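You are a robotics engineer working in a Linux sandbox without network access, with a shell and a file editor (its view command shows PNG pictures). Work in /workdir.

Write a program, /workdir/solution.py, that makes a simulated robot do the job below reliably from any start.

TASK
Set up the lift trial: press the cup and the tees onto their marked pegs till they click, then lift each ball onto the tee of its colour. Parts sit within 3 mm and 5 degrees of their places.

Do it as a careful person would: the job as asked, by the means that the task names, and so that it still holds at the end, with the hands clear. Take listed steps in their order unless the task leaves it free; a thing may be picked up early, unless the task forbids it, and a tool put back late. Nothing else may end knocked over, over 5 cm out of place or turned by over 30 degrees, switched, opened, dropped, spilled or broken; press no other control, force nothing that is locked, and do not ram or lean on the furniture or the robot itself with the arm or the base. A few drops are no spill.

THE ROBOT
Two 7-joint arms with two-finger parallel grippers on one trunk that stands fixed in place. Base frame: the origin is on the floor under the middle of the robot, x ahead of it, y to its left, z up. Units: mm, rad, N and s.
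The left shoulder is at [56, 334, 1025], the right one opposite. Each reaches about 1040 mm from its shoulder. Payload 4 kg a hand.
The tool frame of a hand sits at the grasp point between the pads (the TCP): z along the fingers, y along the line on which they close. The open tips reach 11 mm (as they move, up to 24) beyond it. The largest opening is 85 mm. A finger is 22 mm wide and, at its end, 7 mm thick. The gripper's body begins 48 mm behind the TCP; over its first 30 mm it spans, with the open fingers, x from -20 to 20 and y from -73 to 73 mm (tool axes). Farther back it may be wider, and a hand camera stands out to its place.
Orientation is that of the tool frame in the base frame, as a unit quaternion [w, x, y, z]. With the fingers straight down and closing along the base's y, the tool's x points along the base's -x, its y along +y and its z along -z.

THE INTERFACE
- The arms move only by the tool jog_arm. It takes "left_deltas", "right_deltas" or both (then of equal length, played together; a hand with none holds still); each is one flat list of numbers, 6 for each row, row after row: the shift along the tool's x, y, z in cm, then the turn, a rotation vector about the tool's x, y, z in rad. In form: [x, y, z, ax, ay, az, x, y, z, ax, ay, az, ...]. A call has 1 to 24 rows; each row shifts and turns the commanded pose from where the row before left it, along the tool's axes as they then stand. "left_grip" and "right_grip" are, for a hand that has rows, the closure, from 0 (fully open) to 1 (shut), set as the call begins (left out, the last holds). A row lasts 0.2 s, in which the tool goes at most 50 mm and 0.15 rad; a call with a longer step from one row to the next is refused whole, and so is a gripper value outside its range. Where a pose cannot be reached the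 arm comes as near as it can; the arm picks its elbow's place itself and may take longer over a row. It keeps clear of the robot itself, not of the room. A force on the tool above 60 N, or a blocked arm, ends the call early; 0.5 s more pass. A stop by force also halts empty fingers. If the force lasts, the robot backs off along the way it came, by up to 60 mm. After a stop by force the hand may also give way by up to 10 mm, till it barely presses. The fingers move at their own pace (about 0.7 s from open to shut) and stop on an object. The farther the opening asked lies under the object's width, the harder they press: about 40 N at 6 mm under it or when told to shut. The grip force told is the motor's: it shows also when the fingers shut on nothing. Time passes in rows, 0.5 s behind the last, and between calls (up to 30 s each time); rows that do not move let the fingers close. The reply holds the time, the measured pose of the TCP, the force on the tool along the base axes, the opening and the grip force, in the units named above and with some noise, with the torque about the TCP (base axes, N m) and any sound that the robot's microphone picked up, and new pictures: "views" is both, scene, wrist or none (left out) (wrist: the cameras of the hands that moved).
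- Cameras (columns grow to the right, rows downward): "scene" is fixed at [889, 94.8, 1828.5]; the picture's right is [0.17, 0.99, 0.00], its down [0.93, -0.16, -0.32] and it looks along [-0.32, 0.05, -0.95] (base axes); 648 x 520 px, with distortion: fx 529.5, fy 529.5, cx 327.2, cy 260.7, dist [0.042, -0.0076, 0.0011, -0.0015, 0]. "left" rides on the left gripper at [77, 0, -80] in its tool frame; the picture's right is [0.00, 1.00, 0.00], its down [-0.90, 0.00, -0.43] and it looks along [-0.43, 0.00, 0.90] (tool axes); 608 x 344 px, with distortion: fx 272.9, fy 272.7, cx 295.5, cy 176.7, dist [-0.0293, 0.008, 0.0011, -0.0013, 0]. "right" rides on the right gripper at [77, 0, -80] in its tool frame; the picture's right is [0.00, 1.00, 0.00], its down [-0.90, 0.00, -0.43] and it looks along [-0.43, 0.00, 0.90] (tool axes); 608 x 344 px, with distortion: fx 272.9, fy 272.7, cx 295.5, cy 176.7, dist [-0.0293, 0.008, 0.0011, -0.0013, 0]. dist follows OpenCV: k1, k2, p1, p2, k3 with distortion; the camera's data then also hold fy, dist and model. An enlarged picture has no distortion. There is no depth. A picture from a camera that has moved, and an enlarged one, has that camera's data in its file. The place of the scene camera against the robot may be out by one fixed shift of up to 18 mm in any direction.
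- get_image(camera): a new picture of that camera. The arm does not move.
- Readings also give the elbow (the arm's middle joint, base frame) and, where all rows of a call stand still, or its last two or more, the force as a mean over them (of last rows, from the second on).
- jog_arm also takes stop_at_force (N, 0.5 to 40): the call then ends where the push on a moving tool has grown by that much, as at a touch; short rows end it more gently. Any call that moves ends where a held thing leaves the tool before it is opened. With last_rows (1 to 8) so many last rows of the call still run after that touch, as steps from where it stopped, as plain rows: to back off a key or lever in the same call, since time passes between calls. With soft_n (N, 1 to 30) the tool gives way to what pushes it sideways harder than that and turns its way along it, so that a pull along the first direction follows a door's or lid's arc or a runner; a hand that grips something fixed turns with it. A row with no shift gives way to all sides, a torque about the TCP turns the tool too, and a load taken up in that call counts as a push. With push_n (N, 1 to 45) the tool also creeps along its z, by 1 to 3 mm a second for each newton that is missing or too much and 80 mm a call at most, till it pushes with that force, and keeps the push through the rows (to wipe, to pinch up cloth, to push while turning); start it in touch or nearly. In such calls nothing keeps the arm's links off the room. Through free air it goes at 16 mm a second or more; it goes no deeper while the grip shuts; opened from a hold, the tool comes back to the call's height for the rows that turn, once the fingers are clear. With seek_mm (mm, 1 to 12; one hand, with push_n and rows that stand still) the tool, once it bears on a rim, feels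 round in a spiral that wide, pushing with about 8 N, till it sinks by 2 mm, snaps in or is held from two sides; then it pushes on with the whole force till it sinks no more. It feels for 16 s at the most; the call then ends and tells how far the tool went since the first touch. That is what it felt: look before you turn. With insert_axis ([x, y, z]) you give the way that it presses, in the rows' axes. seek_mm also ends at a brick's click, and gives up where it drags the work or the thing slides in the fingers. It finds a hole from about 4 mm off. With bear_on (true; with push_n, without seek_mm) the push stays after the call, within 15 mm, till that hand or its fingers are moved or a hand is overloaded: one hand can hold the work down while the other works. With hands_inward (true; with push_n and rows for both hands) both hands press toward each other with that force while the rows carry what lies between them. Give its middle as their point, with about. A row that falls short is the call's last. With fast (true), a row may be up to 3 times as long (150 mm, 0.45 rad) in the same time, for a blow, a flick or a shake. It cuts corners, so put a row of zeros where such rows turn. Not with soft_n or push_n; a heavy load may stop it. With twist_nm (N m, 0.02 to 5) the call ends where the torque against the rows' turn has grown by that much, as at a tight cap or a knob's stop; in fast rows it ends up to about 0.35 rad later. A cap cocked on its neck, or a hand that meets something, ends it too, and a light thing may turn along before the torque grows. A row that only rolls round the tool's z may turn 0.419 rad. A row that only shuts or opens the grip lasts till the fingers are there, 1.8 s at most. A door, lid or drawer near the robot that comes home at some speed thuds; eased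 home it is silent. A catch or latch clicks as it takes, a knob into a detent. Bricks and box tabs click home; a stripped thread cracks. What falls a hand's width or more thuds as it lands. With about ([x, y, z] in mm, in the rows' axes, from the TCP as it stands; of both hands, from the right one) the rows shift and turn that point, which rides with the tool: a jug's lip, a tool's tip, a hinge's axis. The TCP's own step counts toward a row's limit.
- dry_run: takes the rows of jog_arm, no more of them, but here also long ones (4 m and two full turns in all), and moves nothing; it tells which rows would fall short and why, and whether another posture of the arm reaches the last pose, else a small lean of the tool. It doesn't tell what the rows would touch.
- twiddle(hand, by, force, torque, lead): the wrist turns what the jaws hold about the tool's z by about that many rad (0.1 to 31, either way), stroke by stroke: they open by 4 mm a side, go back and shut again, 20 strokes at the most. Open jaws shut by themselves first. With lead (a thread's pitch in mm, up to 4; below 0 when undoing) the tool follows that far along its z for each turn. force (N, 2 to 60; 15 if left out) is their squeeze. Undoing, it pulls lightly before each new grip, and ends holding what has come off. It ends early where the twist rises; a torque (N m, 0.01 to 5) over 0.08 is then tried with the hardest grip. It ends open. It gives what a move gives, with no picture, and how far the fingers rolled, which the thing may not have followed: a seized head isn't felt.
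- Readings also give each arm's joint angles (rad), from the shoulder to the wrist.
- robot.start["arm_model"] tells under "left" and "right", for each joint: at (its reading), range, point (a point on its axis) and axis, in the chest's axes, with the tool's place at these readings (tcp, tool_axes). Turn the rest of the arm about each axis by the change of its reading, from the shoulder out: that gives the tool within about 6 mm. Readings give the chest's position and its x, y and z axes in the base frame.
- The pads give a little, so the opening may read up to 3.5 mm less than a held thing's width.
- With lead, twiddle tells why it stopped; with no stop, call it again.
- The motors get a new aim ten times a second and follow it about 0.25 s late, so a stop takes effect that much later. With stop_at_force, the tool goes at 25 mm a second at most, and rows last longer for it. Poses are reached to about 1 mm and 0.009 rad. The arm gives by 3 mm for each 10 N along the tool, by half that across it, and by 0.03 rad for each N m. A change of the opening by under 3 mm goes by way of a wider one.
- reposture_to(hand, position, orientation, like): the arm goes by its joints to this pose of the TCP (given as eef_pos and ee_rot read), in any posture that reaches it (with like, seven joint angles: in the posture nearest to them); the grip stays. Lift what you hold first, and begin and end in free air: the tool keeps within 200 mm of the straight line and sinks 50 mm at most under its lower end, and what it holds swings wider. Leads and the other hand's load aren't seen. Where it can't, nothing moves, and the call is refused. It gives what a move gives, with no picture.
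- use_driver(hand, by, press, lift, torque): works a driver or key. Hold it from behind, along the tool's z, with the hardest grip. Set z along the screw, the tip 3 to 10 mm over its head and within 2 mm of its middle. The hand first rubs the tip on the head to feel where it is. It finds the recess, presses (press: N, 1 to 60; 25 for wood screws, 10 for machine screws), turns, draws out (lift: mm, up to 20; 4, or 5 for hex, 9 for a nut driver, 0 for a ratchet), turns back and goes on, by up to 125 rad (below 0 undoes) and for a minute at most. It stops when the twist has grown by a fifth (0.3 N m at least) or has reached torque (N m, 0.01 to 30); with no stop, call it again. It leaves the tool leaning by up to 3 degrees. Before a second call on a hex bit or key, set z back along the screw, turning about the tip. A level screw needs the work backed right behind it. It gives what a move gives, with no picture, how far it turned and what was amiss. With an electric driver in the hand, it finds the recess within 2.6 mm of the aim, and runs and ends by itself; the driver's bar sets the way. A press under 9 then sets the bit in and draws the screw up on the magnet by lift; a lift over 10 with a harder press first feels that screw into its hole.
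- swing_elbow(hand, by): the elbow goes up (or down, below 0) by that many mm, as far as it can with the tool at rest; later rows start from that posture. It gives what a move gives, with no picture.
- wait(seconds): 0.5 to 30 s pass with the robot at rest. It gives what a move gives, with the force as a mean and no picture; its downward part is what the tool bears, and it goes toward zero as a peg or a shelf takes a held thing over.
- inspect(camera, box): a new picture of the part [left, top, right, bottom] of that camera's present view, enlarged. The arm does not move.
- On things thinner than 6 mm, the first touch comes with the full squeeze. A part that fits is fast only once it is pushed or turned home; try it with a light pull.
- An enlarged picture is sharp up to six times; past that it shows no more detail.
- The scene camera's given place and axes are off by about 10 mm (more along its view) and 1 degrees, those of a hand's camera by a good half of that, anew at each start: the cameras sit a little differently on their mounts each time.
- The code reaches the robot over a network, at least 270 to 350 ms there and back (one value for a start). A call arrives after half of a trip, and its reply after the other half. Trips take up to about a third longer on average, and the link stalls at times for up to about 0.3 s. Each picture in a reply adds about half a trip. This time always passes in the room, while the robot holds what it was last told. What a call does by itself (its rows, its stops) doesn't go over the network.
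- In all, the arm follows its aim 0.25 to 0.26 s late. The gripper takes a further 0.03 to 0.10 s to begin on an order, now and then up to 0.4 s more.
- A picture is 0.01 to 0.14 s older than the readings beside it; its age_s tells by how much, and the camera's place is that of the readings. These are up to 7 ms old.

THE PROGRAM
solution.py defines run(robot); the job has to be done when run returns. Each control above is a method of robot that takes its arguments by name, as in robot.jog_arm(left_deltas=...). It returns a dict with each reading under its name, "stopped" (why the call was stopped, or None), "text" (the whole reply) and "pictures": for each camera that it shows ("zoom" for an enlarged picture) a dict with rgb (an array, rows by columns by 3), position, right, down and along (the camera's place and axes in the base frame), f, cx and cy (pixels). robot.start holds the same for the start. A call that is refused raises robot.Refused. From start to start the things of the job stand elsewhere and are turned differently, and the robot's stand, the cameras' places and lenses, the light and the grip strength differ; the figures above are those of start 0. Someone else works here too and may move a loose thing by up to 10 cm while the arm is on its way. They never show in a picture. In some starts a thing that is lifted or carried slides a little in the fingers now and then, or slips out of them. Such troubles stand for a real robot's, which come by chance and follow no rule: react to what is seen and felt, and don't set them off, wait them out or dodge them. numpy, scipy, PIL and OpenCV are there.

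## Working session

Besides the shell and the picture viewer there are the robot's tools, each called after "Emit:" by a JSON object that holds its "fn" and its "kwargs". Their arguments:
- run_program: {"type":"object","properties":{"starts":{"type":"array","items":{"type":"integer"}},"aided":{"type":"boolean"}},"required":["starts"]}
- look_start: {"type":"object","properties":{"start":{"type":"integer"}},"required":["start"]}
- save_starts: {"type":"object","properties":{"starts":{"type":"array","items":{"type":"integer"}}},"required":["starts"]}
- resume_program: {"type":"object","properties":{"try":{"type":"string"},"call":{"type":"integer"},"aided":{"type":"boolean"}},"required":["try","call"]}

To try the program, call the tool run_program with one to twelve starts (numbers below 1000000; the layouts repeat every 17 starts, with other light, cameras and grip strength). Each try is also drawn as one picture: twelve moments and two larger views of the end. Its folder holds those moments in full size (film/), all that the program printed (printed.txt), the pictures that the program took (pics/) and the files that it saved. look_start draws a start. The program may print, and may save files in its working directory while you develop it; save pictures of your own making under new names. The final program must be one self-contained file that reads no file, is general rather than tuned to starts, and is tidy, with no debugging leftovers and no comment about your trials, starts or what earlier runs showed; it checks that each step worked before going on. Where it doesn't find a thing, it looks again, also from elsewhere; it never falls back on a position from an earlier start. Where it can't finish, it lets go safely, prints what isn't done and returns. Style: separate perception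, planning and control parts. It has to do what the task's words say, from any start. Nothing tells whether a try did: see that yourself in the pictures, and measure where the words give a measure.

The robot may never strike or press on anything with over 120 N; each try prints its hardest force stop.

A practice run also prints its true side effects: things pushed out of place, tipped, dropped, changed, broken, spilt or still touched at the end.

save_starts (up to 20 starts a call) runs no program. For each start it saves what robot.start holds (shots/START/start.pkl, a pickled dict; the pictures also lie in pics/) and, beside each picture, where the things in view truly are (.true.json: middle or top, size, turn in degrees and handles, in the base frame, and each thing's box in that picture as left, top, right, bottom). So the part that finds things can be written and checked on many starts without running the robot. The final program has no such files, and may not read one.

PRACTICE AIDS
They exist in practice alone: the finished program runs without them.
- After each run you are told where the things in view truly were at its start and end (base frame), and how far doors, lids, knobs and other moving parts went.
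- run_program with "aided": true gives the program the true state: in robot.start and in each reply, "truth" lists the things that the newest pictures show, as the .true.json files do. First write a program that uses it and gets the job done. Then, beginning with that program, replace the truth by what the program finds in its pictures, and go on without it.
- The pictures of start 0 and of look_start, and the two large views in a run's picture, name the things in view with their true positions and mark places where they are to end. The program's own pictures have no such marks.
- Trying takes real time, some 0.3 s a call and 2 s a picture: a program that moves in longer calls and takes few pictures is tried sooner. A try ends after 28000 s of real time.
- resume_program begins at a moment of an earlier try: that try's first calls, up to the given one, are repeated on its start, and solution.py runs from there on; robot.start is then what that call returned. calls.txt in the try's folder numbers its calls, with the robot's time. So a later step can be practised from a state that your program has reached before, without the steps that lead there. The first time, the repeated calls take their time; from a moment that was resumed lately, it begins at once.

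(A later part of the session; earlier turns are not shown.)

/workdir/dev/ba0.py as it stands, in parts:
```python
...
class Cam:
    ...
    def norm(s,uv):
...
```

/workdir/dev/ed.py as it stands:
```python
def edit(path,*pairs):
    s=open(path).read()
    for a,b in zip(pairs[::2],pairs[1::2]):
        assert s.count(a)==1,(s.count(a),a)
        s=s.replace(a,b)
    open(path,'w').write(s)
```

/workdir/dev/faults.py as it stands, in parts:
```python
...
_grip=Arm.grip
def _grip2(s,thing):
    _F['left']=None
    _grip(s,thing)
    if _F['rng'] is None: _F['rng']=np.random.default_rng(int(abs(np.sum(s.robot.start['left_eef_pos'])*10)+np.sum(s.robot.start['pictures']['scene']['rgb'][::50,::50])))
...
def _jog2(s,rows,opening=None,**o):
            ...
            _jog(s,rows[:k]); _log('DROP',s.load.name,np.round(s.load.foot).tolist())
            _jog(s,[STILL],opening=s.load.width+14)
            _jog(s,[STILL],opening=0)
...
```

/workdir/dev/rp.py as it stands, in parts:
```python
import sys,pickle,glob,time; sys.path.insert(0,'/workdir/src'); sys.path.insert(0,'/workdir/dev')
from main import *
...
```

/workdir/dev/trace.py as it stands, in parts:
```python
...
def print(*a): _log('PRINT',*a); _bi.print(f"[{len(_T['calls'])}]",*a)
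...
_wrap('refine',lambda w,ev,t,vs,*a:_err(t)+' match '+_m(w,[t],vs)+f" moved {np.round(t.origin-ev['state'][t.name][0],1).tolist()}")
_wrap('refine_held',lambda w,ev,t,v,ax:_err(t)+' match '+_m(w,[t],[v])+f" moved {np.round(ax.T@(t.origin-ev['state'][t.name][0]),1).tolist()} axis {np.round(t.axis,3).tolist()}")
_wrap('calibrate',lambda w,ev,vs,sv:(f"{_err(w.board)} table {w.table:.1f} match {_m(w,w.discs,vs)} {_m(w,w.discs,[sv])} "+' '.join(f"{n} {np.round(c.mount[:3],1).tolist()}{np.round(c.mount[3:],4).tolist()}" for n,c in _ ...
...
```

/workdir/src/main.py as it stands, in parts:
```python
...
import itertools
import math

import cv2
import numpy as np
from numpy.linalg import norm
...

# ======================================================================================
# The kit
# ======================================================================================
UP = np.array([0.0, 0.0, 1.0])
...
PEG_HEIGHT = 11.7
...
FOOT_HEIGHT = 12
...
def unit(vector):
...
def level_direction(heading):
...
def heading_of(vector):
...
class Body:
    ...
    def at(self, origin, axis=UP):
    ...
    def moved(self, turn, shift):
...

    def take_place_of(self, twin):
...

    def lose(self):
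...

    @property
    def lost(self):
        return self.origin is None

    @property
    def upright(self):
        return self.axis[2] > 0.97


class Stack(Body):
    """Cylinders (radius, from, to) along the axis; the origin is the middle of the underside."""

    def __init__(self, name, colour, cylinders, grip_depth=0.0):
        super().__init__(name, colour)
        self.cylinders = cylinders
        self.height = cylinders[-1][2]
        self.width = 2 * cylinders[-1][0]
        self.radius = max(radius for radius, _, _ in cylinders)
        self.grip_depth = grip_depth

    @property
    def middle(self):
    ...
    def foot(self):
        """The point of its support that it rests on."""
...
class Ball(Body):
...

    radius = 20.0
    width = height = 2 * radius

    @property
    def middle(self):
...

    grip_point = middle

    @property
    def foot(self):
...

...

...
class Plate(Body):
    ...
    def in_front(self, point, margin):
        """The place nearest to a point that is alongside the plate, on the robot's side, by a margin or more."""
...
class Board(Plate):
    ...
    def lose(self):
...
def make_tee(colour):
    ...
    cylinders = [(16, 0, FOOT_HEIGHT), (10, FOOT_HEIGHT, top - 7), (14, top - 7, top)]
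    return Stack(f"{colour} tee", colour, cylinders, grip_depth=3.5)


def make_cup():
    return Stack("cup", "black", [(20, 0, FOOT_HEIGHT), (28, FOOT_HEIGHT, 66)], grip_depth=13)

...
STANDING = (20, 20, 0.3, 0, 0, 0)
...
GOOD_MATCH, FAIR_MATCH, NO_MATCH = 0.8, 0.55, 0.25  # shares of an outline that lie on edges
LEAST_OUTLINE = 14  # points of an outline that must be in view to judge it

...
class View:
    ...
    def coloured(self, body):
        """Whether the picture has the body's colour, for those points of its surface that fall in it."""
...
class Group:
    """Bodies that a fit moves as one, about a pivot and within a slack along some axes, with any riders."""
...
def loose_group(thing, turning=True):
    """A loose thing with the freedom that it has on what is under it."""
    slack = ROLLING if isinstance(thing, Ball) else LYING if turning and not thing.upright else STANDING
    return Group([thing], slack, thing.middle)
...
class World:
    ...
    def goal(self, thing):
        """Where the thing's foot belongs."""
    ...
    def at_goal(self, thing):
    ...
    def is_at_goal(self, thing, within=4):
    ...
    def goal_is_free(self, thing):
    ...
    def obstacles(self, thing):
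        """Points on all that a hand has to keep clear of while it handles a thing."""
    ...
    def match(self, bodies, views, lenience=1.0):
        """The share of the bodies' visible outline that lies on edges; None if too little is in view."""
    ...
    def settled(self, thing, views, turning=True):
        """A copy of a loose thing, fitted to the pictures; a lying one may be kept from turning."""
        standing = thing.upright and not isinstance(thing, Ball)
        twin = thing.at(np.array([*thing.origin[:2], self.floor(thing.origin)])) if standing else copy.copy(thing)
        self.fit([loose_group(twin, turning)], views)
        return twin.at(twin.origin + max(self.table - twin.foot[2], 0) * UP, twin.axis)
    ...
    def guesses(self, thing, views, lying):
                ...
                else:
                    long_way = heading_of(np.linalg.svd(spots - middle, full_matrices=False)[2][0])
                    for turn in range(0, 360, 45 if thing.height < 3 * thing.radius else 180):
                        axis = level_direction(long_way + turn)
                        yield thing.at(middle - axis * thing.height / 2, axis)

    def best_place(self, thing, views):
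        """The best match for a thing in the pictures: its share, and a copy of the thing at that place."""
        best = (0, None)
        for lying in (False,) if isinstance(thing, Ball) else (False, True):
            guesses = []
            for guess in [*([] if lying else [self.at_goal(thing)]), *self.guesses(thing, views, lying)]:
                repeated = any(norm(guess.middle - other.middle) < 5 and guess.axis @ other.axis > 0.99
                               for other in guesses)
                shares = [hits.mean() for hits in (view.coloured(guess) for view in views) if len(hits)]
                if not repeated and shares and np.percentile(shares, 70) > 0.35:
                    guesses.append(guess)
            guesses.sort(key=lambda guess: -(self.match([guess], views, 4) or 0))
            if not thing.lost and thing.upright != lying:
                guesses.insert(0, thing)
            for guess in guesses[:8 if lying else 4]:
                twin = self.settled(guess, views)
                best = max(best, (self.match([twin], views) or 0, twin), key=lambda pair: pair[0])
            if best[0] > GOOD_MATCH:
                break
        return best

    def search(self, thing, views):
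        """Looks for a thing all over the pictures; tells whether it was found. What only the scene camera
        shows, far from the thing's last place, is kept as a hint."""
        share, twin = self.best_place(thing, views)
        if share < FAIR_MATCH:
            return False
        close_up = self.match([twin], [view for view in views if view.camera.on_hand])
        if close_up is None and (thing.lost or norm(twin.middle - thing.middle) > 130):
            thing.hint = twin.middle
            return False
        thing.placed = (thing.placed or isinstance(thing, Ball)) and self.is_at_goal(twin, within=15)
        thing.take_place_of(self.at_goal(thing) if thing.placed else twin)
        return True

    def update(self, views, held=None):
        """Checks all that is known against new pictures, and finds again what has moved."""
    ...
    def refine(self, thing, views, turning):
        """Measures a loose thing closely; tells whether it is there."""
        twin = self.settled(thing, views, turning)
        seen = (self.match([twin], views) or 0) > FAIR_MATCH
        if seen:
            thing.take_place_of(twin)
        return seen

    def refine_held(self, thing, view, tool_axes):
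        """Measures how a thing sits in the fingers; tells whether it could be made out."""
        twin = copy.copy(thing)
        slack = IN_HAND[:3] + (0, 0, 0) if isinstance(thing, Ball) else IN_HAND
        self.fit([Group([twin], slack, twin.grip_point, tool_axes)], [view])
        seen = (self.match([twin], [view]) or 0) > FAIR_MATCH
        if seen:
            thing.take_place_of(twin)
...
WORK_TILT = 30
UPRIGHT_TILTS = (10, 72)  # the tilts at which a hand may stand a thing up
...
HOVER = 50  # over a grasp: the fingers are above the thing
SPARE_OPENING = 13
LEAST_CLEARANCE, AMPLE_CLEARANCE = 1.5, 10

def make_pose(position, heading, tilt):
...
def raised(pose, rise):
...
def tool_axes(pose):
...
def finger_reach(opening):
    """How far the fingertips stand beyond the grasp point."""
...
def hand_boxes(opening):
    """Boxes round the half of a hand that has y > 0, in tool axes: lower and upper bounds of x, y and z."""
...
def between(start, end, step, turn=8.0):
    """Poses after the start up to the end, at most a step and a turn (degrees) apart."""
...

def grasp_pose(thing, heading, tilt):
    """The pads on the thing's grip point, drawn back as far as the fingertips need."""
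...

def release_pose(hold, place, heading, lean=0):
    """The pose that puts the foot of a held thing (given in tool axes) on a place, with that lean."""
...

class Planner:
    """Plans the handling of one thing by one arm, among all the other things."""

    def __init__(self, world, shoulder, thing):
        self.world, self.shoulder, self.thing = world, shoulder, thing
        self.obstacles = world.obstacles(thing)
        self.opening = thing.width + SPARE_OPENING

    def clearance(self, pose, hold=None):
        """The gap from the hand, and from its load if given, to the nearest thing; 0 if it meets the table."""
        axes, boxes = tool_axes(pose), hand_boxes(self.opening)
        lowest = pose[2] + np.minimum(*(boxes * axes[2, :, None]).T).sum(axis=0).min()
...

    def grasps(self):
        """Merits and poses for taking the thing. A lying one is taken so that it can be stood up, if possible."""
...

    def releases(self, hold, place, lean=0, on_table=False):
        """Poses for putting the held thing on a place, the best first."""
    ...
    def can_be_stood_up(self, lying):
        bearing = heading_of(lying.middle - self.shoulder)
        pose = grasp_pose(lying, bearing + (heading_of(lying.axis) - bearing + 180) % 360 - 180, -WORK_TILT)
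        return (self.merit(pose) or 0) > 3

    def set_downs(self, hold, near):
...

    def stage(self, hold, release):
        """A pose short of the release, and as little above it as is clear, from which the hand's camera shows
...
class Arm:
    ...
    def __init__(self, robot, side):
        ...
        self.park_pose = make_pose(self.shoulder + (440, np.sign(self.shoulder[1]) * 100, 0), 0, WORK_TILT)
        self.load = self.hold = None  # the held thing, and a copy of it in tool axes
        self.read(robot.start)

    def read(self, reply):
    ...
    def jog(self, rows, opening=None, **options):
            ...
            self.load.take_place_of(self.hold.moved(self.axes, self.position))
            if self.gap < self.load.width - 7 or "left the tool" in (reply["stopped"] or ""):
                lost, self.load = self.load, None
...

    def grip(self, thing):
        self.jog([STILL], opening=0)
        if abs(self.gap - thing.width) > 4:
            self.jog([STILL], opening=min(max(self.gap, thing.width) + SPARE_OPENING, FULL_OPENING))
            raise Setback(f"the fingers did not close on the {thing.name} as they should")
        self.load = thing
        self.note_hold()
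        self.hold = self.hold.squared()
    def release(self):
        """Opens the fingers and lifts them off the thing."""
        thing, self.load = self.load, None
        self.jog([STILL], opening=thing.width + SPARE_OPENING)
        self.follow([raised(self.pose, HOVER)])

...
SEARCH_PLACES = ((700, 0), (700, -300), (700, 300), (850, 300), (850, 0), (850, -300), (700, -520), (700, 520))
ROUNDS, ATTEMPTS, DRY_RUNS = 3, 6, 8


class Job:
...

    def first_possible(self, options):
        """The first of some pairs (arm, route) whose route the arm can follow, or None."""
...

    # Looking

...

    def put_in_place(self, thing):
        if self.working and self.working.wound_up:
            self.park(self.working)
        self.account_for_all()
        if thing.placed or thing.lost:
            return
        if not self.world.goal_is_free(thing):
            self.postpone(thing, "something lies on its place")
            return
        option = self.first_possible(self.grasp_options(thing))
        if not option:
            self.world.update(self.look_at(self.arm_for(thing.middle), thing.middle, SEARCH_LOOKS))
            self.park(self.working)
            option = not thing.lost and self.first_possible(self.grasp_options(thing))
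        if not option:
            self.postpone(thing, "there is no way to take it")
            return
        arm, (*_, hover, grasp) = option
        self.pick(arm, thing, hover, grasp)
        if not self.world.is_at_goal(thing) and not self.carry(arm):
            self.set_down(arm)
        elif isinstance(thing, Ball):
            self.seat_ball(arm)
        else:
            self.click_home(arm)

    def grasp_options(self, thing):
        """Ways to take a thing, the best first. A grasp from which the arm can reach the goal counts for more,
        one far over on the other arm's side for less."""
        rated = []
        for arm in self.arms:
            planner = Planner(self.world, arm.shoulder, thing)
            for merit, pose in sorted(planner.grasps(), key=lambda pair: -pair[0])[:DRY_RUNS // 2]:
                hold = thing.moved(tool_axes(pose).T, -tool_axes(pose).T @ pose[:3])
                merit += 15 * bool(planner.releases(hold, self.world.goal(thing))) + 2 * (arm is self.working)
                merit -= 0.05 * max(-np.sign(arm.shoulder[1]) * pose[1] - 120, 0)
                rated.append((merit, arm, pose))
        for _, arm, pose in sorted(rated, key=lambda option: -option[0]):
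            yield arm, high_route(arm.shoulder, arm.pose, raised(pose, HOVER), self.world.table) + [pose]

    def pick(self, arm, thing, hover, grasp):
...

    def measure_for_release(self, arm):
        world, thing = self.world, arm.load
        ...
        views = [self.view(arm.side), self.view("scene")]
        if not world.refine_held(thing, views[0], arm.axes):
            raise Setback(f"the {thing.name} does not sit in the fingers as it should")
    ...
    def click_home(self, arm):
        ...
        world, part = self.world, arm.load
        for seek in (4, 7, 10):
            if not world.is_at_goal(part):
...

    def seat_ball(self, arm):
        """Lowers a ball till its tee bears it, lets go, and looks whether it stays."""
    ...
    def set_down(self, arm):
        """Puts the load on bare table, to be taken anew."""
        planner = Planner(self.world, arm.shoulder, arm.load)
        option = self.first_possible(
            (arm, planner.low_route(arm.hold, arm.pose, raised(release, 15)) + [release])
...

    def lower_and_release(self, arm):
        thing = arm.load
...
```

View /workdir/v/a.png

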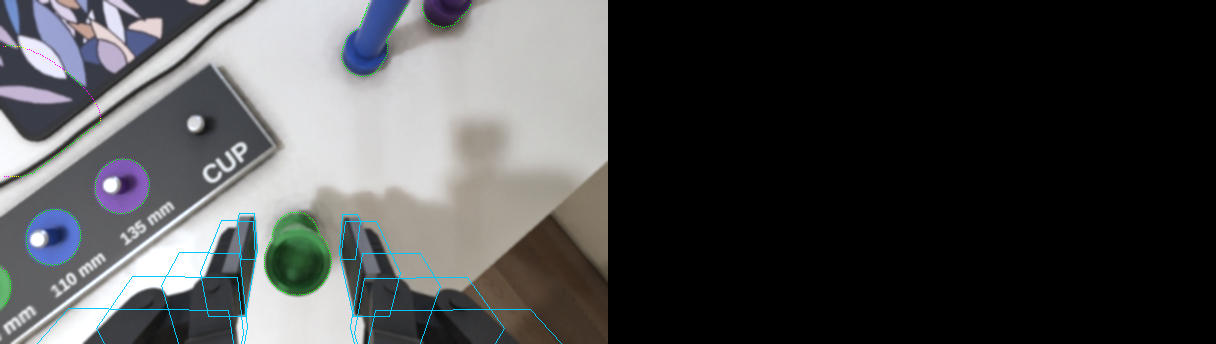

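```bash
cd /workdir && cp src/main.py /tmp/main_before2.py && cat > /tmp/e.py <<'E'
import sys; sys.path.insert(0,'/workdir/dev')
from ed import edit
F='/workdir/src/main.py'
def span(a,b,new):
    s=open(F).read(); assert s.count(a)==1,(a,s.count(a)); i=s.index(a); j=s.index(b,i); open(F,'w').write(s[:i]+new+s[j:])
edit(F,
'''import math

import cv2''','''import math
from typing import NamedTuple

import cv2''',
'''        return self.axis[2] > 0.97
''','''        return self.axis[2] > 0.97

    @property
    def on_end(self):
        """Whether it stands, either way up."""
        return abs(self.axis[2]) > 0.97
''',
'''    def __init__(self, name, colour, cylinders, grip_depth=0.0):
        super().__init__(name, colour)
        self.cylinders = cylinders
        self.height = cylinders[-1][2]
        self.width = 2 * cylinders[-1][0]
        self.radius = max(radius for radius, _, _ in cylinders)
        self.grip_depth = grip_depth
''','''    def __init__(self, name, colour, cylinders, grips=()):
        super().__init__(name, colour)
        self.cylinders = cylinders
        self.grips = grips  # level along the axis and width of the places to hold it by, from the top down
        self.height = cylinders[-1][2]
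        self.width = 2 * cylinders[-1][0]
        self.radius = max(radius for radius, _, _ in cylinders)

    def flipped(self):
        return self.at(self.origin + self.height * self.axis, -self.axis)
''',
'''    @property
    def grip_point(self):
        return self.origin + self.axis * (self.height - self.grip_depth)

    @property
    def fingertip_floor(self):
        """The height that the fingertips have to stay above."""
        return self.origin[2] + FOOT_HEIGHT if self.upright else self.grip_point[2] - self.width / 2

''','',
'''    width = height = 2 * radius
''','''    width = height = 2 * radius
    grips = ((0, width),)
''',
'''    grip_point = middle

''','',
'''    @property
    def fingertip_floor(self):
        return self.foot[2]

''','',
'''    return Stack(f"{colour} tee", colour, cylinders, grip_depth=3.5)
''','''    stem = [(top / 2, 20)] if top > 50 else []
    return Stack(f"{colour} tee", colour, cylinders, [(top - 3.5, 28), *stem, (FOOT_HEIGHT / 2, 32)])
''',
'''(28, FOOT_HEIGHT, 66)], grip_depth=13)''','''(28, FOOT_HEIGHT, 66)], [(53, 56), (25, 56)])''',
'''LYING if turning and not thing.upright else STANDING''','''LYING if turning and not thing.on_end else STANDING''',
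'''        standing = thing.upright and not isinstance(thing, Ball)
        twin = thing.at(np.array([*thing.origin[:2], self.floor(thing.origin)])) if standing else copy.copy(thing)
''','''        twin = copy.copy(thing)
        if thing.on_end and not isinstance(thing, Ball):
            level = self.floor(thing.middle) + (0 if thing.upright else thing.height)
            twin = thing.at(np.append(thing.middle[:2], level), np.sign(thing.axis[2]) * UP)
''',
'''LEAST_OUTLINE = 14''','''CLEARLY_BETTER = 0.03  # the least gain in that share for which a part's ends are taken to be swapped
LEAST_OUTLINE = 14''')
span('''                else:
                    long_way''','''    def update(self, views, held=None):''','''                else:
                    long_way = heading_of(np.linalg.svd(spots - middle, full_matrices=False)[2][0])
                    squat = thing.height < 3 * thing.radius
                    for turn, slope in itertools.product(range(0, 360, 45 if squat else 180), (0, 0.7)[:1 + squat]):
                        axis = unit(level_direction(long_way + turn) + slope * UP)
                        yield thing.at(middle + 8 * slope * UP - axis * thing.height / 2, axis)

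    def likely_guesses(self, thing, views, lying):
        """The guesses at which the pictures have the thing's colour, the best matches first."""
        guesses = []
        for guess in [*([] if lying else [self.at_goal(thing)]), *self.guesses(thing, views, lying)]:
            if not any(norm(guess.middle - other.middle) < 5 and guess.axis @ other.axis > 0.99 for other in guesses):
                shares = [hits.mean() for hits in (view.coloured(guess) for view in views) if len(hits)]
                if shares and np.percentile(shares, 70) > 0.35:
                    guesses.append(guess)
        guesses.sort(key=lambda guess: -(self.match([guess], views, 4) or 0))
        return [thing] * (not thing.lost and thing.on_end != lying) + guesses

    def right_way_round(self, thing, views):
        """A fitted thing as it is, or with its ends swapped if that suits the pictures clearly better."""
        if isinstance(thing, Ball):
            return thing
        twin = self.settled(thing.flipped(), views)
        gain = (self.match([twin], views) or 0) - (self.match([thing], views) or 0)
        return twin if gain > CLEARLY_BETTER else thing

    def best_place(self, thing, views):
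        """The best match for a thing in the pictures: its share, and a copy of the thing at that place."""
        def share(twin):
            return self.match([twin], views) or 0

        best = (0, None)
        for lying in (False,) if isinstance(thing, Ball) else (False, True):
            guesses = self.likely_guesses(thing, views, lying)[:10 if lying else 4]
            if guesses:
                twin = self.right_way_round(max((self.settled(guess, views) for guess in guesses), key=share), views)
                best = max(best, (share(twin), twin), key=lambda pair: pair[0])
            if best[0] > GOOD_MATCH:
                break
        return best

    def search(self, thing, views):
        """Looks for a thing all over the pictures; tells whether it was found. What only one picture shows,
        far from the thing's last place, is kept as a hint."""
        share, twin = self.best_place(thing, views)
        if share < FAIR_MATCH:
            return False
        witnesses = sum((self.match([twin], [view]) or 0) > FAIR_MATCH for view in views)
        if witnesses < 2 and (thing.lost or norm(twin.middle - thing.middle) > 130):
            thing.hint = twin.middle
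            return False
        thing.placed = (thing.placed or isinstance(thing, Ball)) and self.is_at_goal(twin, within=15)
        thing.take_place_of(self.at_goal(thing) if thing.placed else twin)
        return True

''')
edit(F,
'''        twin = self.settled(thing, views, turning)
''','''        twin = self.settled(thing, views, turning)
        if turning:
            twin = self.right_way_round(twin, views)
''',
'''    def refine_held(self, thing, view, tool_axes):''','''    def refine_held(self, thing, view, grasp_point, tool_axes):''',
'''Group([twin], slack, twin.grip_point, tool_axes)''','''Group([twin], slack, grasp_point, tool_axes)''',
'''world.refine_held(thing, views[0], arm.axes)''','''world.refine_held(thing, views[0], arm.position, arm.axes)''')
span('def grasp_pose(thing, heading, tilt):','def release_pose','''class Grasp(NamedTuple):
    """A way to take a thing: one of its grips, the height that the fingertips stay above, and the hand's attitude."""

    level: float
    width: float
    floor: float
    heading: float
    tilt: float

    def point(self, thing):
        return thing.origin + self.level * thing.axis

    def pose(self, thing):
        """The pads on the grip, drawn back as far as the fingertips need."""
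        pose, tilt = make_pose(self.point(thing), self.heading, self.tilt), math.radians(self.tilt)
        room = pose[2] - self.floor - FINGER_WIDTH / 2 * abs(math.sin(tilt))
        pose[:3] -= max(6, finger_reach(self.width) - room / math.cos(tilt)) * tool_axes(pose)[:, 2]
        return pose


''')
span('class Planner:','    def clearance(','''class Planner:
    """Plans the handling of one thing, held where it has a given width, by one arm among all the other things."""

    def __init__(self, world, shoulder, thing, width):
        self.world, self.shoulder, self.thing, self.width = world, shoulder, thing, width
        self.obstacles = world.obstacles(thing)

''')
span('    def grasps(self):','    def releases(','''    def grasps(self, level):
        """The grasps at one level of the thing that are worth trying. A part that stands on its head is taken
        so that it can be laid down; one that lies against the board may be pinched from above the board's top."""
        thing, world = self.thing, self.world
        height = thing.origin[2] + level * thing.axis[2]
        floor = max(height - self.width / 2, world.table) + FINGERTIP_MARGIN
        if thing.upright and not isinstance(thing, Ball):
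            floor = thing.origin[2] + FOOT_HEIGHT + FINGERTIP_MARGIN
        if thing.on_end:
            headings, tilts = self.headings(thing.middle), (15, WORK_TILT, 45) if thing.upright else (-35, 55)
        else:
            headings, tilts = heading_of(thing.axis) + np.arange(-360, 361, 180), range(-40, 41, 10)
        grasps = [Grasp(level, self.width, floor, *attitude) for attitude in itertools.product(headings, tilts)]
        shallow = world.board.origin[2] + FINGERTIP_MARGIN
        if not thing.on_end and floor < shallow < height + 1:
            grasps += [Grasp(level, self.width, shallow, heading, 0) for heading in headings]
        return grasps

    def rated_grasps(self, level):
        """Merits and grasps, the best first: a deep grasp counts for more, as does one that stands the thing up."""
        thing, rated = self.thing, []
        for grasp in self.grasps(level):
            merit = self.merit(grasp.pose(thing))
            if merit is not None:
                final_tilt = grasp.tilt + lean_along(thing.axis, grasp.heading)
                stands = UPRIGHT_TILTS[0] < final_tilt < UPRIGHT_TILTS[1] and level == thing.grips[0][0]
                merit -= 0.2 * abs(final_tilt - WORK_TILT) if stands else 30 + 0.1 * abs(grasp.tilt - WORK_TILT)
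                merit -= 3 * max(7 - (grasp.point(thing)[2] - grasp.floor), 0)
                rated.append((merit, grasp))
        return sorted(rated, reverse=True)

''')
edit(F,
'''hand_boxes(self.opening)''','''hand_boxes(self.width + SPARE_OPENING)''',
'''        pose = grasp_pose(lying, bearing + (heading_of(lying.axis) - bearing + 180) % 360 - 180, -WORK_TILT)
        return (self.merit(pose) or 0) > 3
''','''        heading = bearing + (heading_of(lying.axis) - bearing + 180) % 360 - 180
        grasp = Grasp(*lying.grips[0], lying.foot[2] + FINGERTIP_MARGIN, heading, -WORK_TILT)
        return (self.merit(grasp.pose(lying)) or 0) > 3
''',
'''SPARE_OPENING = 13
''','''FINGER_WIDTH, FINGERTIP_MARGIN = 22, 2.5
SPARE_OPENING = 13
''')
span('    def stage(self, hold, release):','# ======================================================================================\n# Control','''    def stages(self, release):
        """Offsets from the release, the best first, at which the hand's camera shows both the load and the board."""
        far, near = self.thing.radius + 65, 2.6 * self.thing.radius + 5
        stands = ((far, 0), (far, 35), (far, -35), (near, 0), (near, 35), (near, -35), (far, 70), (far, -70))
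        return [make_pose(-back * level_direction(release[3] + swing), 0, 0) for back, swing in stands]

    def low_route(self, hold, start, release, stops):
        """Up, across as low as is clear to one of the stops (offsets from the release), on and down; empty if there
        is no such way. It rather keeps to the table in front of the board, where a falling load would not bounce away."""
        corner = self.world.board.in_front(start[:3], self.thing.radius + 15)[:2]
        for rise in range(25, 260, 15):
            top = raised(start, rise)
            over = raised(release, max(top[2] - release[2], 28))
            for stop in over + np.array(stops) if self.is_open([top, over], hold) else ():
                to_corner, from_corner = norm(corner - top[:2]), norm(corner - stop[:2])
                straight = top + (stop - top) * to_corner / (to_corner + from_corner + 1)
                for via in np.array([*corner, *straight[2:]]), straight:
                    route = [top, *crossing(self.shoulder, top, via, 20), *crossing(self.shoulder, via, stop, 20)]
                    if self.is_open(between(stop, over, 15) + route[::-1], hold):
                        return route + [over, release]
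        return []


''')
edit(F,
'''        self.load = self.hold = None  # the held thing, and a copy of it in tool axes
''','''        self.load = self.hold = None  # the held thing, and a copy of it in tool axes
        self.held_width = None
''',
'''self.gap < self.load.width - 7''','''self.gap < self.held_width - 7''',
'''    def grip(self, thing):
        self.jog([STILL], opening=0)
        if abs(self.gap - thing.width) > 4:
            self.jog([STILL], opening=min(max(self.gap, thing.width) + SPARE_OPENING, FULL_OPENING))
            raise Setback(f"the fingers did not close on the {thing.name} as they should")
        self.load = thing
''','''    def grip(self, thing, width):
        self.jog([STILL], opening=0)
        if abs(self.gap - width) > 3:
            self.jog([STILL], opening=min(max(self.gap, width) + SPARE_OPENING, FULL_OPENING))
            thing.lose()
            raise Setback(f"the fingers did not close on the {thing.name} as they should")
        self.load, self.held_width = thing, width
''',
'''        thing, self.load = self.load, None
        self.jog([STILL], opening=thing.width + SPARE_OPENING)
''','''        self.load = None
        self.jog([STILL], opening=self.held_width + SPARE_OPENING)
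''')
span('    def first_possible(self, options):','    # Looking','''    def can_go(self, arm, route):
        self.use(arm)
        return bool(route) and arm.can_follow(route)

''')
span('    def put_in_place(self, thing):','    def measure_for_release','''    def put_in_place(self, thing):
        if self.working and self.working.wound_up:
            self.park(self.working)
        self.account_for_all()
        if thing.placed or thing.lost:
            return
        if not self.world.goal_is_free(thing):
            self.postpone(thing, "something lies on its place")
            return
        option = self.choose_grasp(thing) or self.choose_after_a_look(thing)
        if not option:
            self.postpone(thing, "there is no way to take it")
            return
        arm, grasp = option
        self.pick(arm, thing, grasp)
        if not self.world.is_at_goal(thing) and not self.carry(arm):
            self.set_down(arm)
        elif isinstance(thing, Ball):
            self.seat_ball(arm)
        else:
            self.click_home(arm)

    def planner(self, arm):
        return Planner(self.world, arm.shoulder, arm.load, arm.held_width)

    def choose_grasp(self, thing):
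        """The best arm and grasp that can be carried out, or None."""
        for arm, grasp in grasp_options(self.world, self.arms, self.working, thing)[:DRY_RUNS]:
            pose = grasp.pose(thing)
            if self.can_go(arm, high_route(arm.shoulder, arm.pose, raised(pose, HOVER), self.world.table) + [pose]):
                return arm, grasp
        return None

    def choose_after_a_look(self, thing):
        self.world.update(self.look_at(self.arm_for(thing.middle), thing.middle, SEARCH_LOOKS))
        self.park(self.working)
        return None if thing.lost else self.choose_grasp(thing)

    def pick(self, arm, thing, grasp):
        """Takes a thing, looking at it from above and again between the fingers."""
        self.travel(arm, raised(grasp.pose(thing), HOVER), grasp.width + SPARE_OPENING)
        grasp = self.check_grasp(arm, thing, grasp, [self.view(arm.side), self.view("scene")], turning=True)
        arm.trim(raised(grasp.pose(thing), HOVER), 1.5)
        try:
            arm.follow([grasp.pose(thing)], stop_at_force=BUMP_FORCE)
        except Setback:
            self.world.snags.append(arm.fingertips())
            raise
        arm.trim(grasp.pose(thing), 1.5)
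        self.check_grasp(arm, thing, grasp, [self.view(arm.side)], turning=False)
        arm.trim(grasp.pose(thing), 1.5)
        arm.grip(thing, grasp.width)

    def check_grasp(self, arm, thing, grasp, views, turning):
        """The grasp, corrected by new pictures; a setback if they show that it no longer holds."""
        world, expected = self.world, copy.copy(thing)
        world.update(views)
        if thing.lost or not world.refine(thing, views[:1], turning):
            if not thing.lost:
                thing.lose()
            raise Setback(f"the {thing.name} is not seen where it was")
        if norm(grasp.point(thing) - grasp.point(expected)) > 12 or thing.axis @ expected.axis < 0.95:
            raise Setback(f"the {thing.name} has moved")
        if not thing.on_end:
            grasp = grasp._replace(heading=grasp.heading + (heading_of(thing.axis) - grasp.heading + 90) % 180 - 90)
        if Planner(world, arm.shoulder, thing, grasp.width).clearance(grasp.pose(thing)) < LEAST_CLEARANCE / 2:
            raise Setback(f"something is in the way of the {thing.name}")
        return grasp

    def carry(self, arm):
        """Brings the load just short of its goal and measures both; tells whether there was a way."""
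        planner = self.planner(arm)
        for release in planner.releases(arm.hold, self.world.goal(arm.load))[:DRY_RUNS]:
            route = planner.low_route(arm.hold, arm.pose, release, planner.stages(release))
            if self.can_go(arm, route):
                arm.follow(route[:-2])
                self.measure_for_release(arm)
                return True
        return False

''')
span('''        for seek in (4, 7, 10):''','    def seat_ball','''        for seek in SEEK_WIDTHS:
            if not world.is_at_goal(part):
                self.line_up(arm, world.goal(part), PEG_HEIGHT + 3)
            clicked = arm.press(seek)
            down = part.origin[2] < world.goal(part)[2] + PEG_HEIGHT / 2
            if down and (clicked or arm.creep(5, PULL_FORCE)):
                part.placed = True
                part.take_place_of(world.at_goal(part))
                arm.release()
                return
            print(f"The {part.name} did not click.")
            arm.follow([raised(arm.pose, world.goal(part)[2] + PEG_HEIGHT + 4 - part.origin[2])], stop_at_force=BUMP_FORCE)
            if seek == SEEK_WIDTHS[-1] or not self.carry(arm):
                break
        raise Setback(f"the {part.name} does not go onto its peg")

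''')
span('''        planner = Planner(self.world, arm.shoulder, arm.load)
        option''','    def lower_and_release','''        planner = self.planner(arm)
        for release in itertools.islice(planner.set_downs(arm.hold, arm.load.middle), DRY_RUNS):
            route = planner.low_route(arm.hold, arm.pose, release, [np.zeros(5)])
            if self.can_go(arm, route):
                arm.follow(route[:-2] + [raised(release, 15)])
                self.lower_and_release(arm)
                return
        raise Setback(f"there is no free place for the {arm.load.name}")

''')
edit(F,'''ROUNDS, ATTEMPTS, DRY_RUNS = 3, 6, 8
''','''SEEK_WIDTHS = (4, 9)
ROUNDS, ATTEMPTS, DRY_RUNS = 3, 7, 10
''',
'''# ======================================================================================
# Control''','''def grasp_options(world, arms, working, thing):
    """Pairs of an arm and a grasp for taking a thing, the best first. A standing thing is held at its upper end.
    A grasp from which the arm can reach the goal counts for more, one far over on the other arm's side for less."""
    grips = thing.grips[:1] if thing.upright else thing.grips[-1:] if thing.on_end else thing.grips
    rated = []
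    for arm, (level, width) in itertools.product(arms, grips):
        planner = Planner(world, arm.shoulder, thing, width)
        for merit, grasp in planner.rated_grasps(level)[:4]:
            pose = grasp.pose(thing)
            hold = thing.moved(tool_axes(pose).T, -tool_axes(pose).T @ pose[:3])
            merit += 15 * bool(planner.releases(hold, world.goal(thing))) + 2 * (arm is working)
            merit -= 0.05 * max(-np.sign(arm.shoulder[1]) * pose[1] - 120, 0)
            rated.append((merit, (arm, grasp)))
    return [option for _, option in sorted(rated, key=lambda pair: -pair[0])]


# ======================================================================================
# Control''')
E
dev/py /tmp/e.py && sed -i "s/lambda w,ev,t,v,ax:/lambda w,ev,t,v,gp,ax:/" dev/trace.py && sed -i 's/def _grip2(s,thing):/def _grip2(s,thing,width):/; s/    _grip(s,thing)/    _grip(s,thing,width)/; s/opening=s.load.width+14/opening=s.held_width+14/' dev/faults.py && grep -n "grip_point\|grasp_pose\|first_possible\|fingertip_floor" src/main.py; grep -h "{g: 1.0}\|'right_grip': 1.0\|'left_grip': 1.0" runs/01[3-7]*/trace.txt | sed -E 's/.*gap ([0-9.]+).*/\1/' | sort -n | awk '{printf "%d\n",$1+0.5}' | uniq -c | tr '\n' ';'
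```

```text
     46 0;     58 27;    145 28;     11 31;      2 32;     17 39;    146 40;     28 55;     23 56;
```

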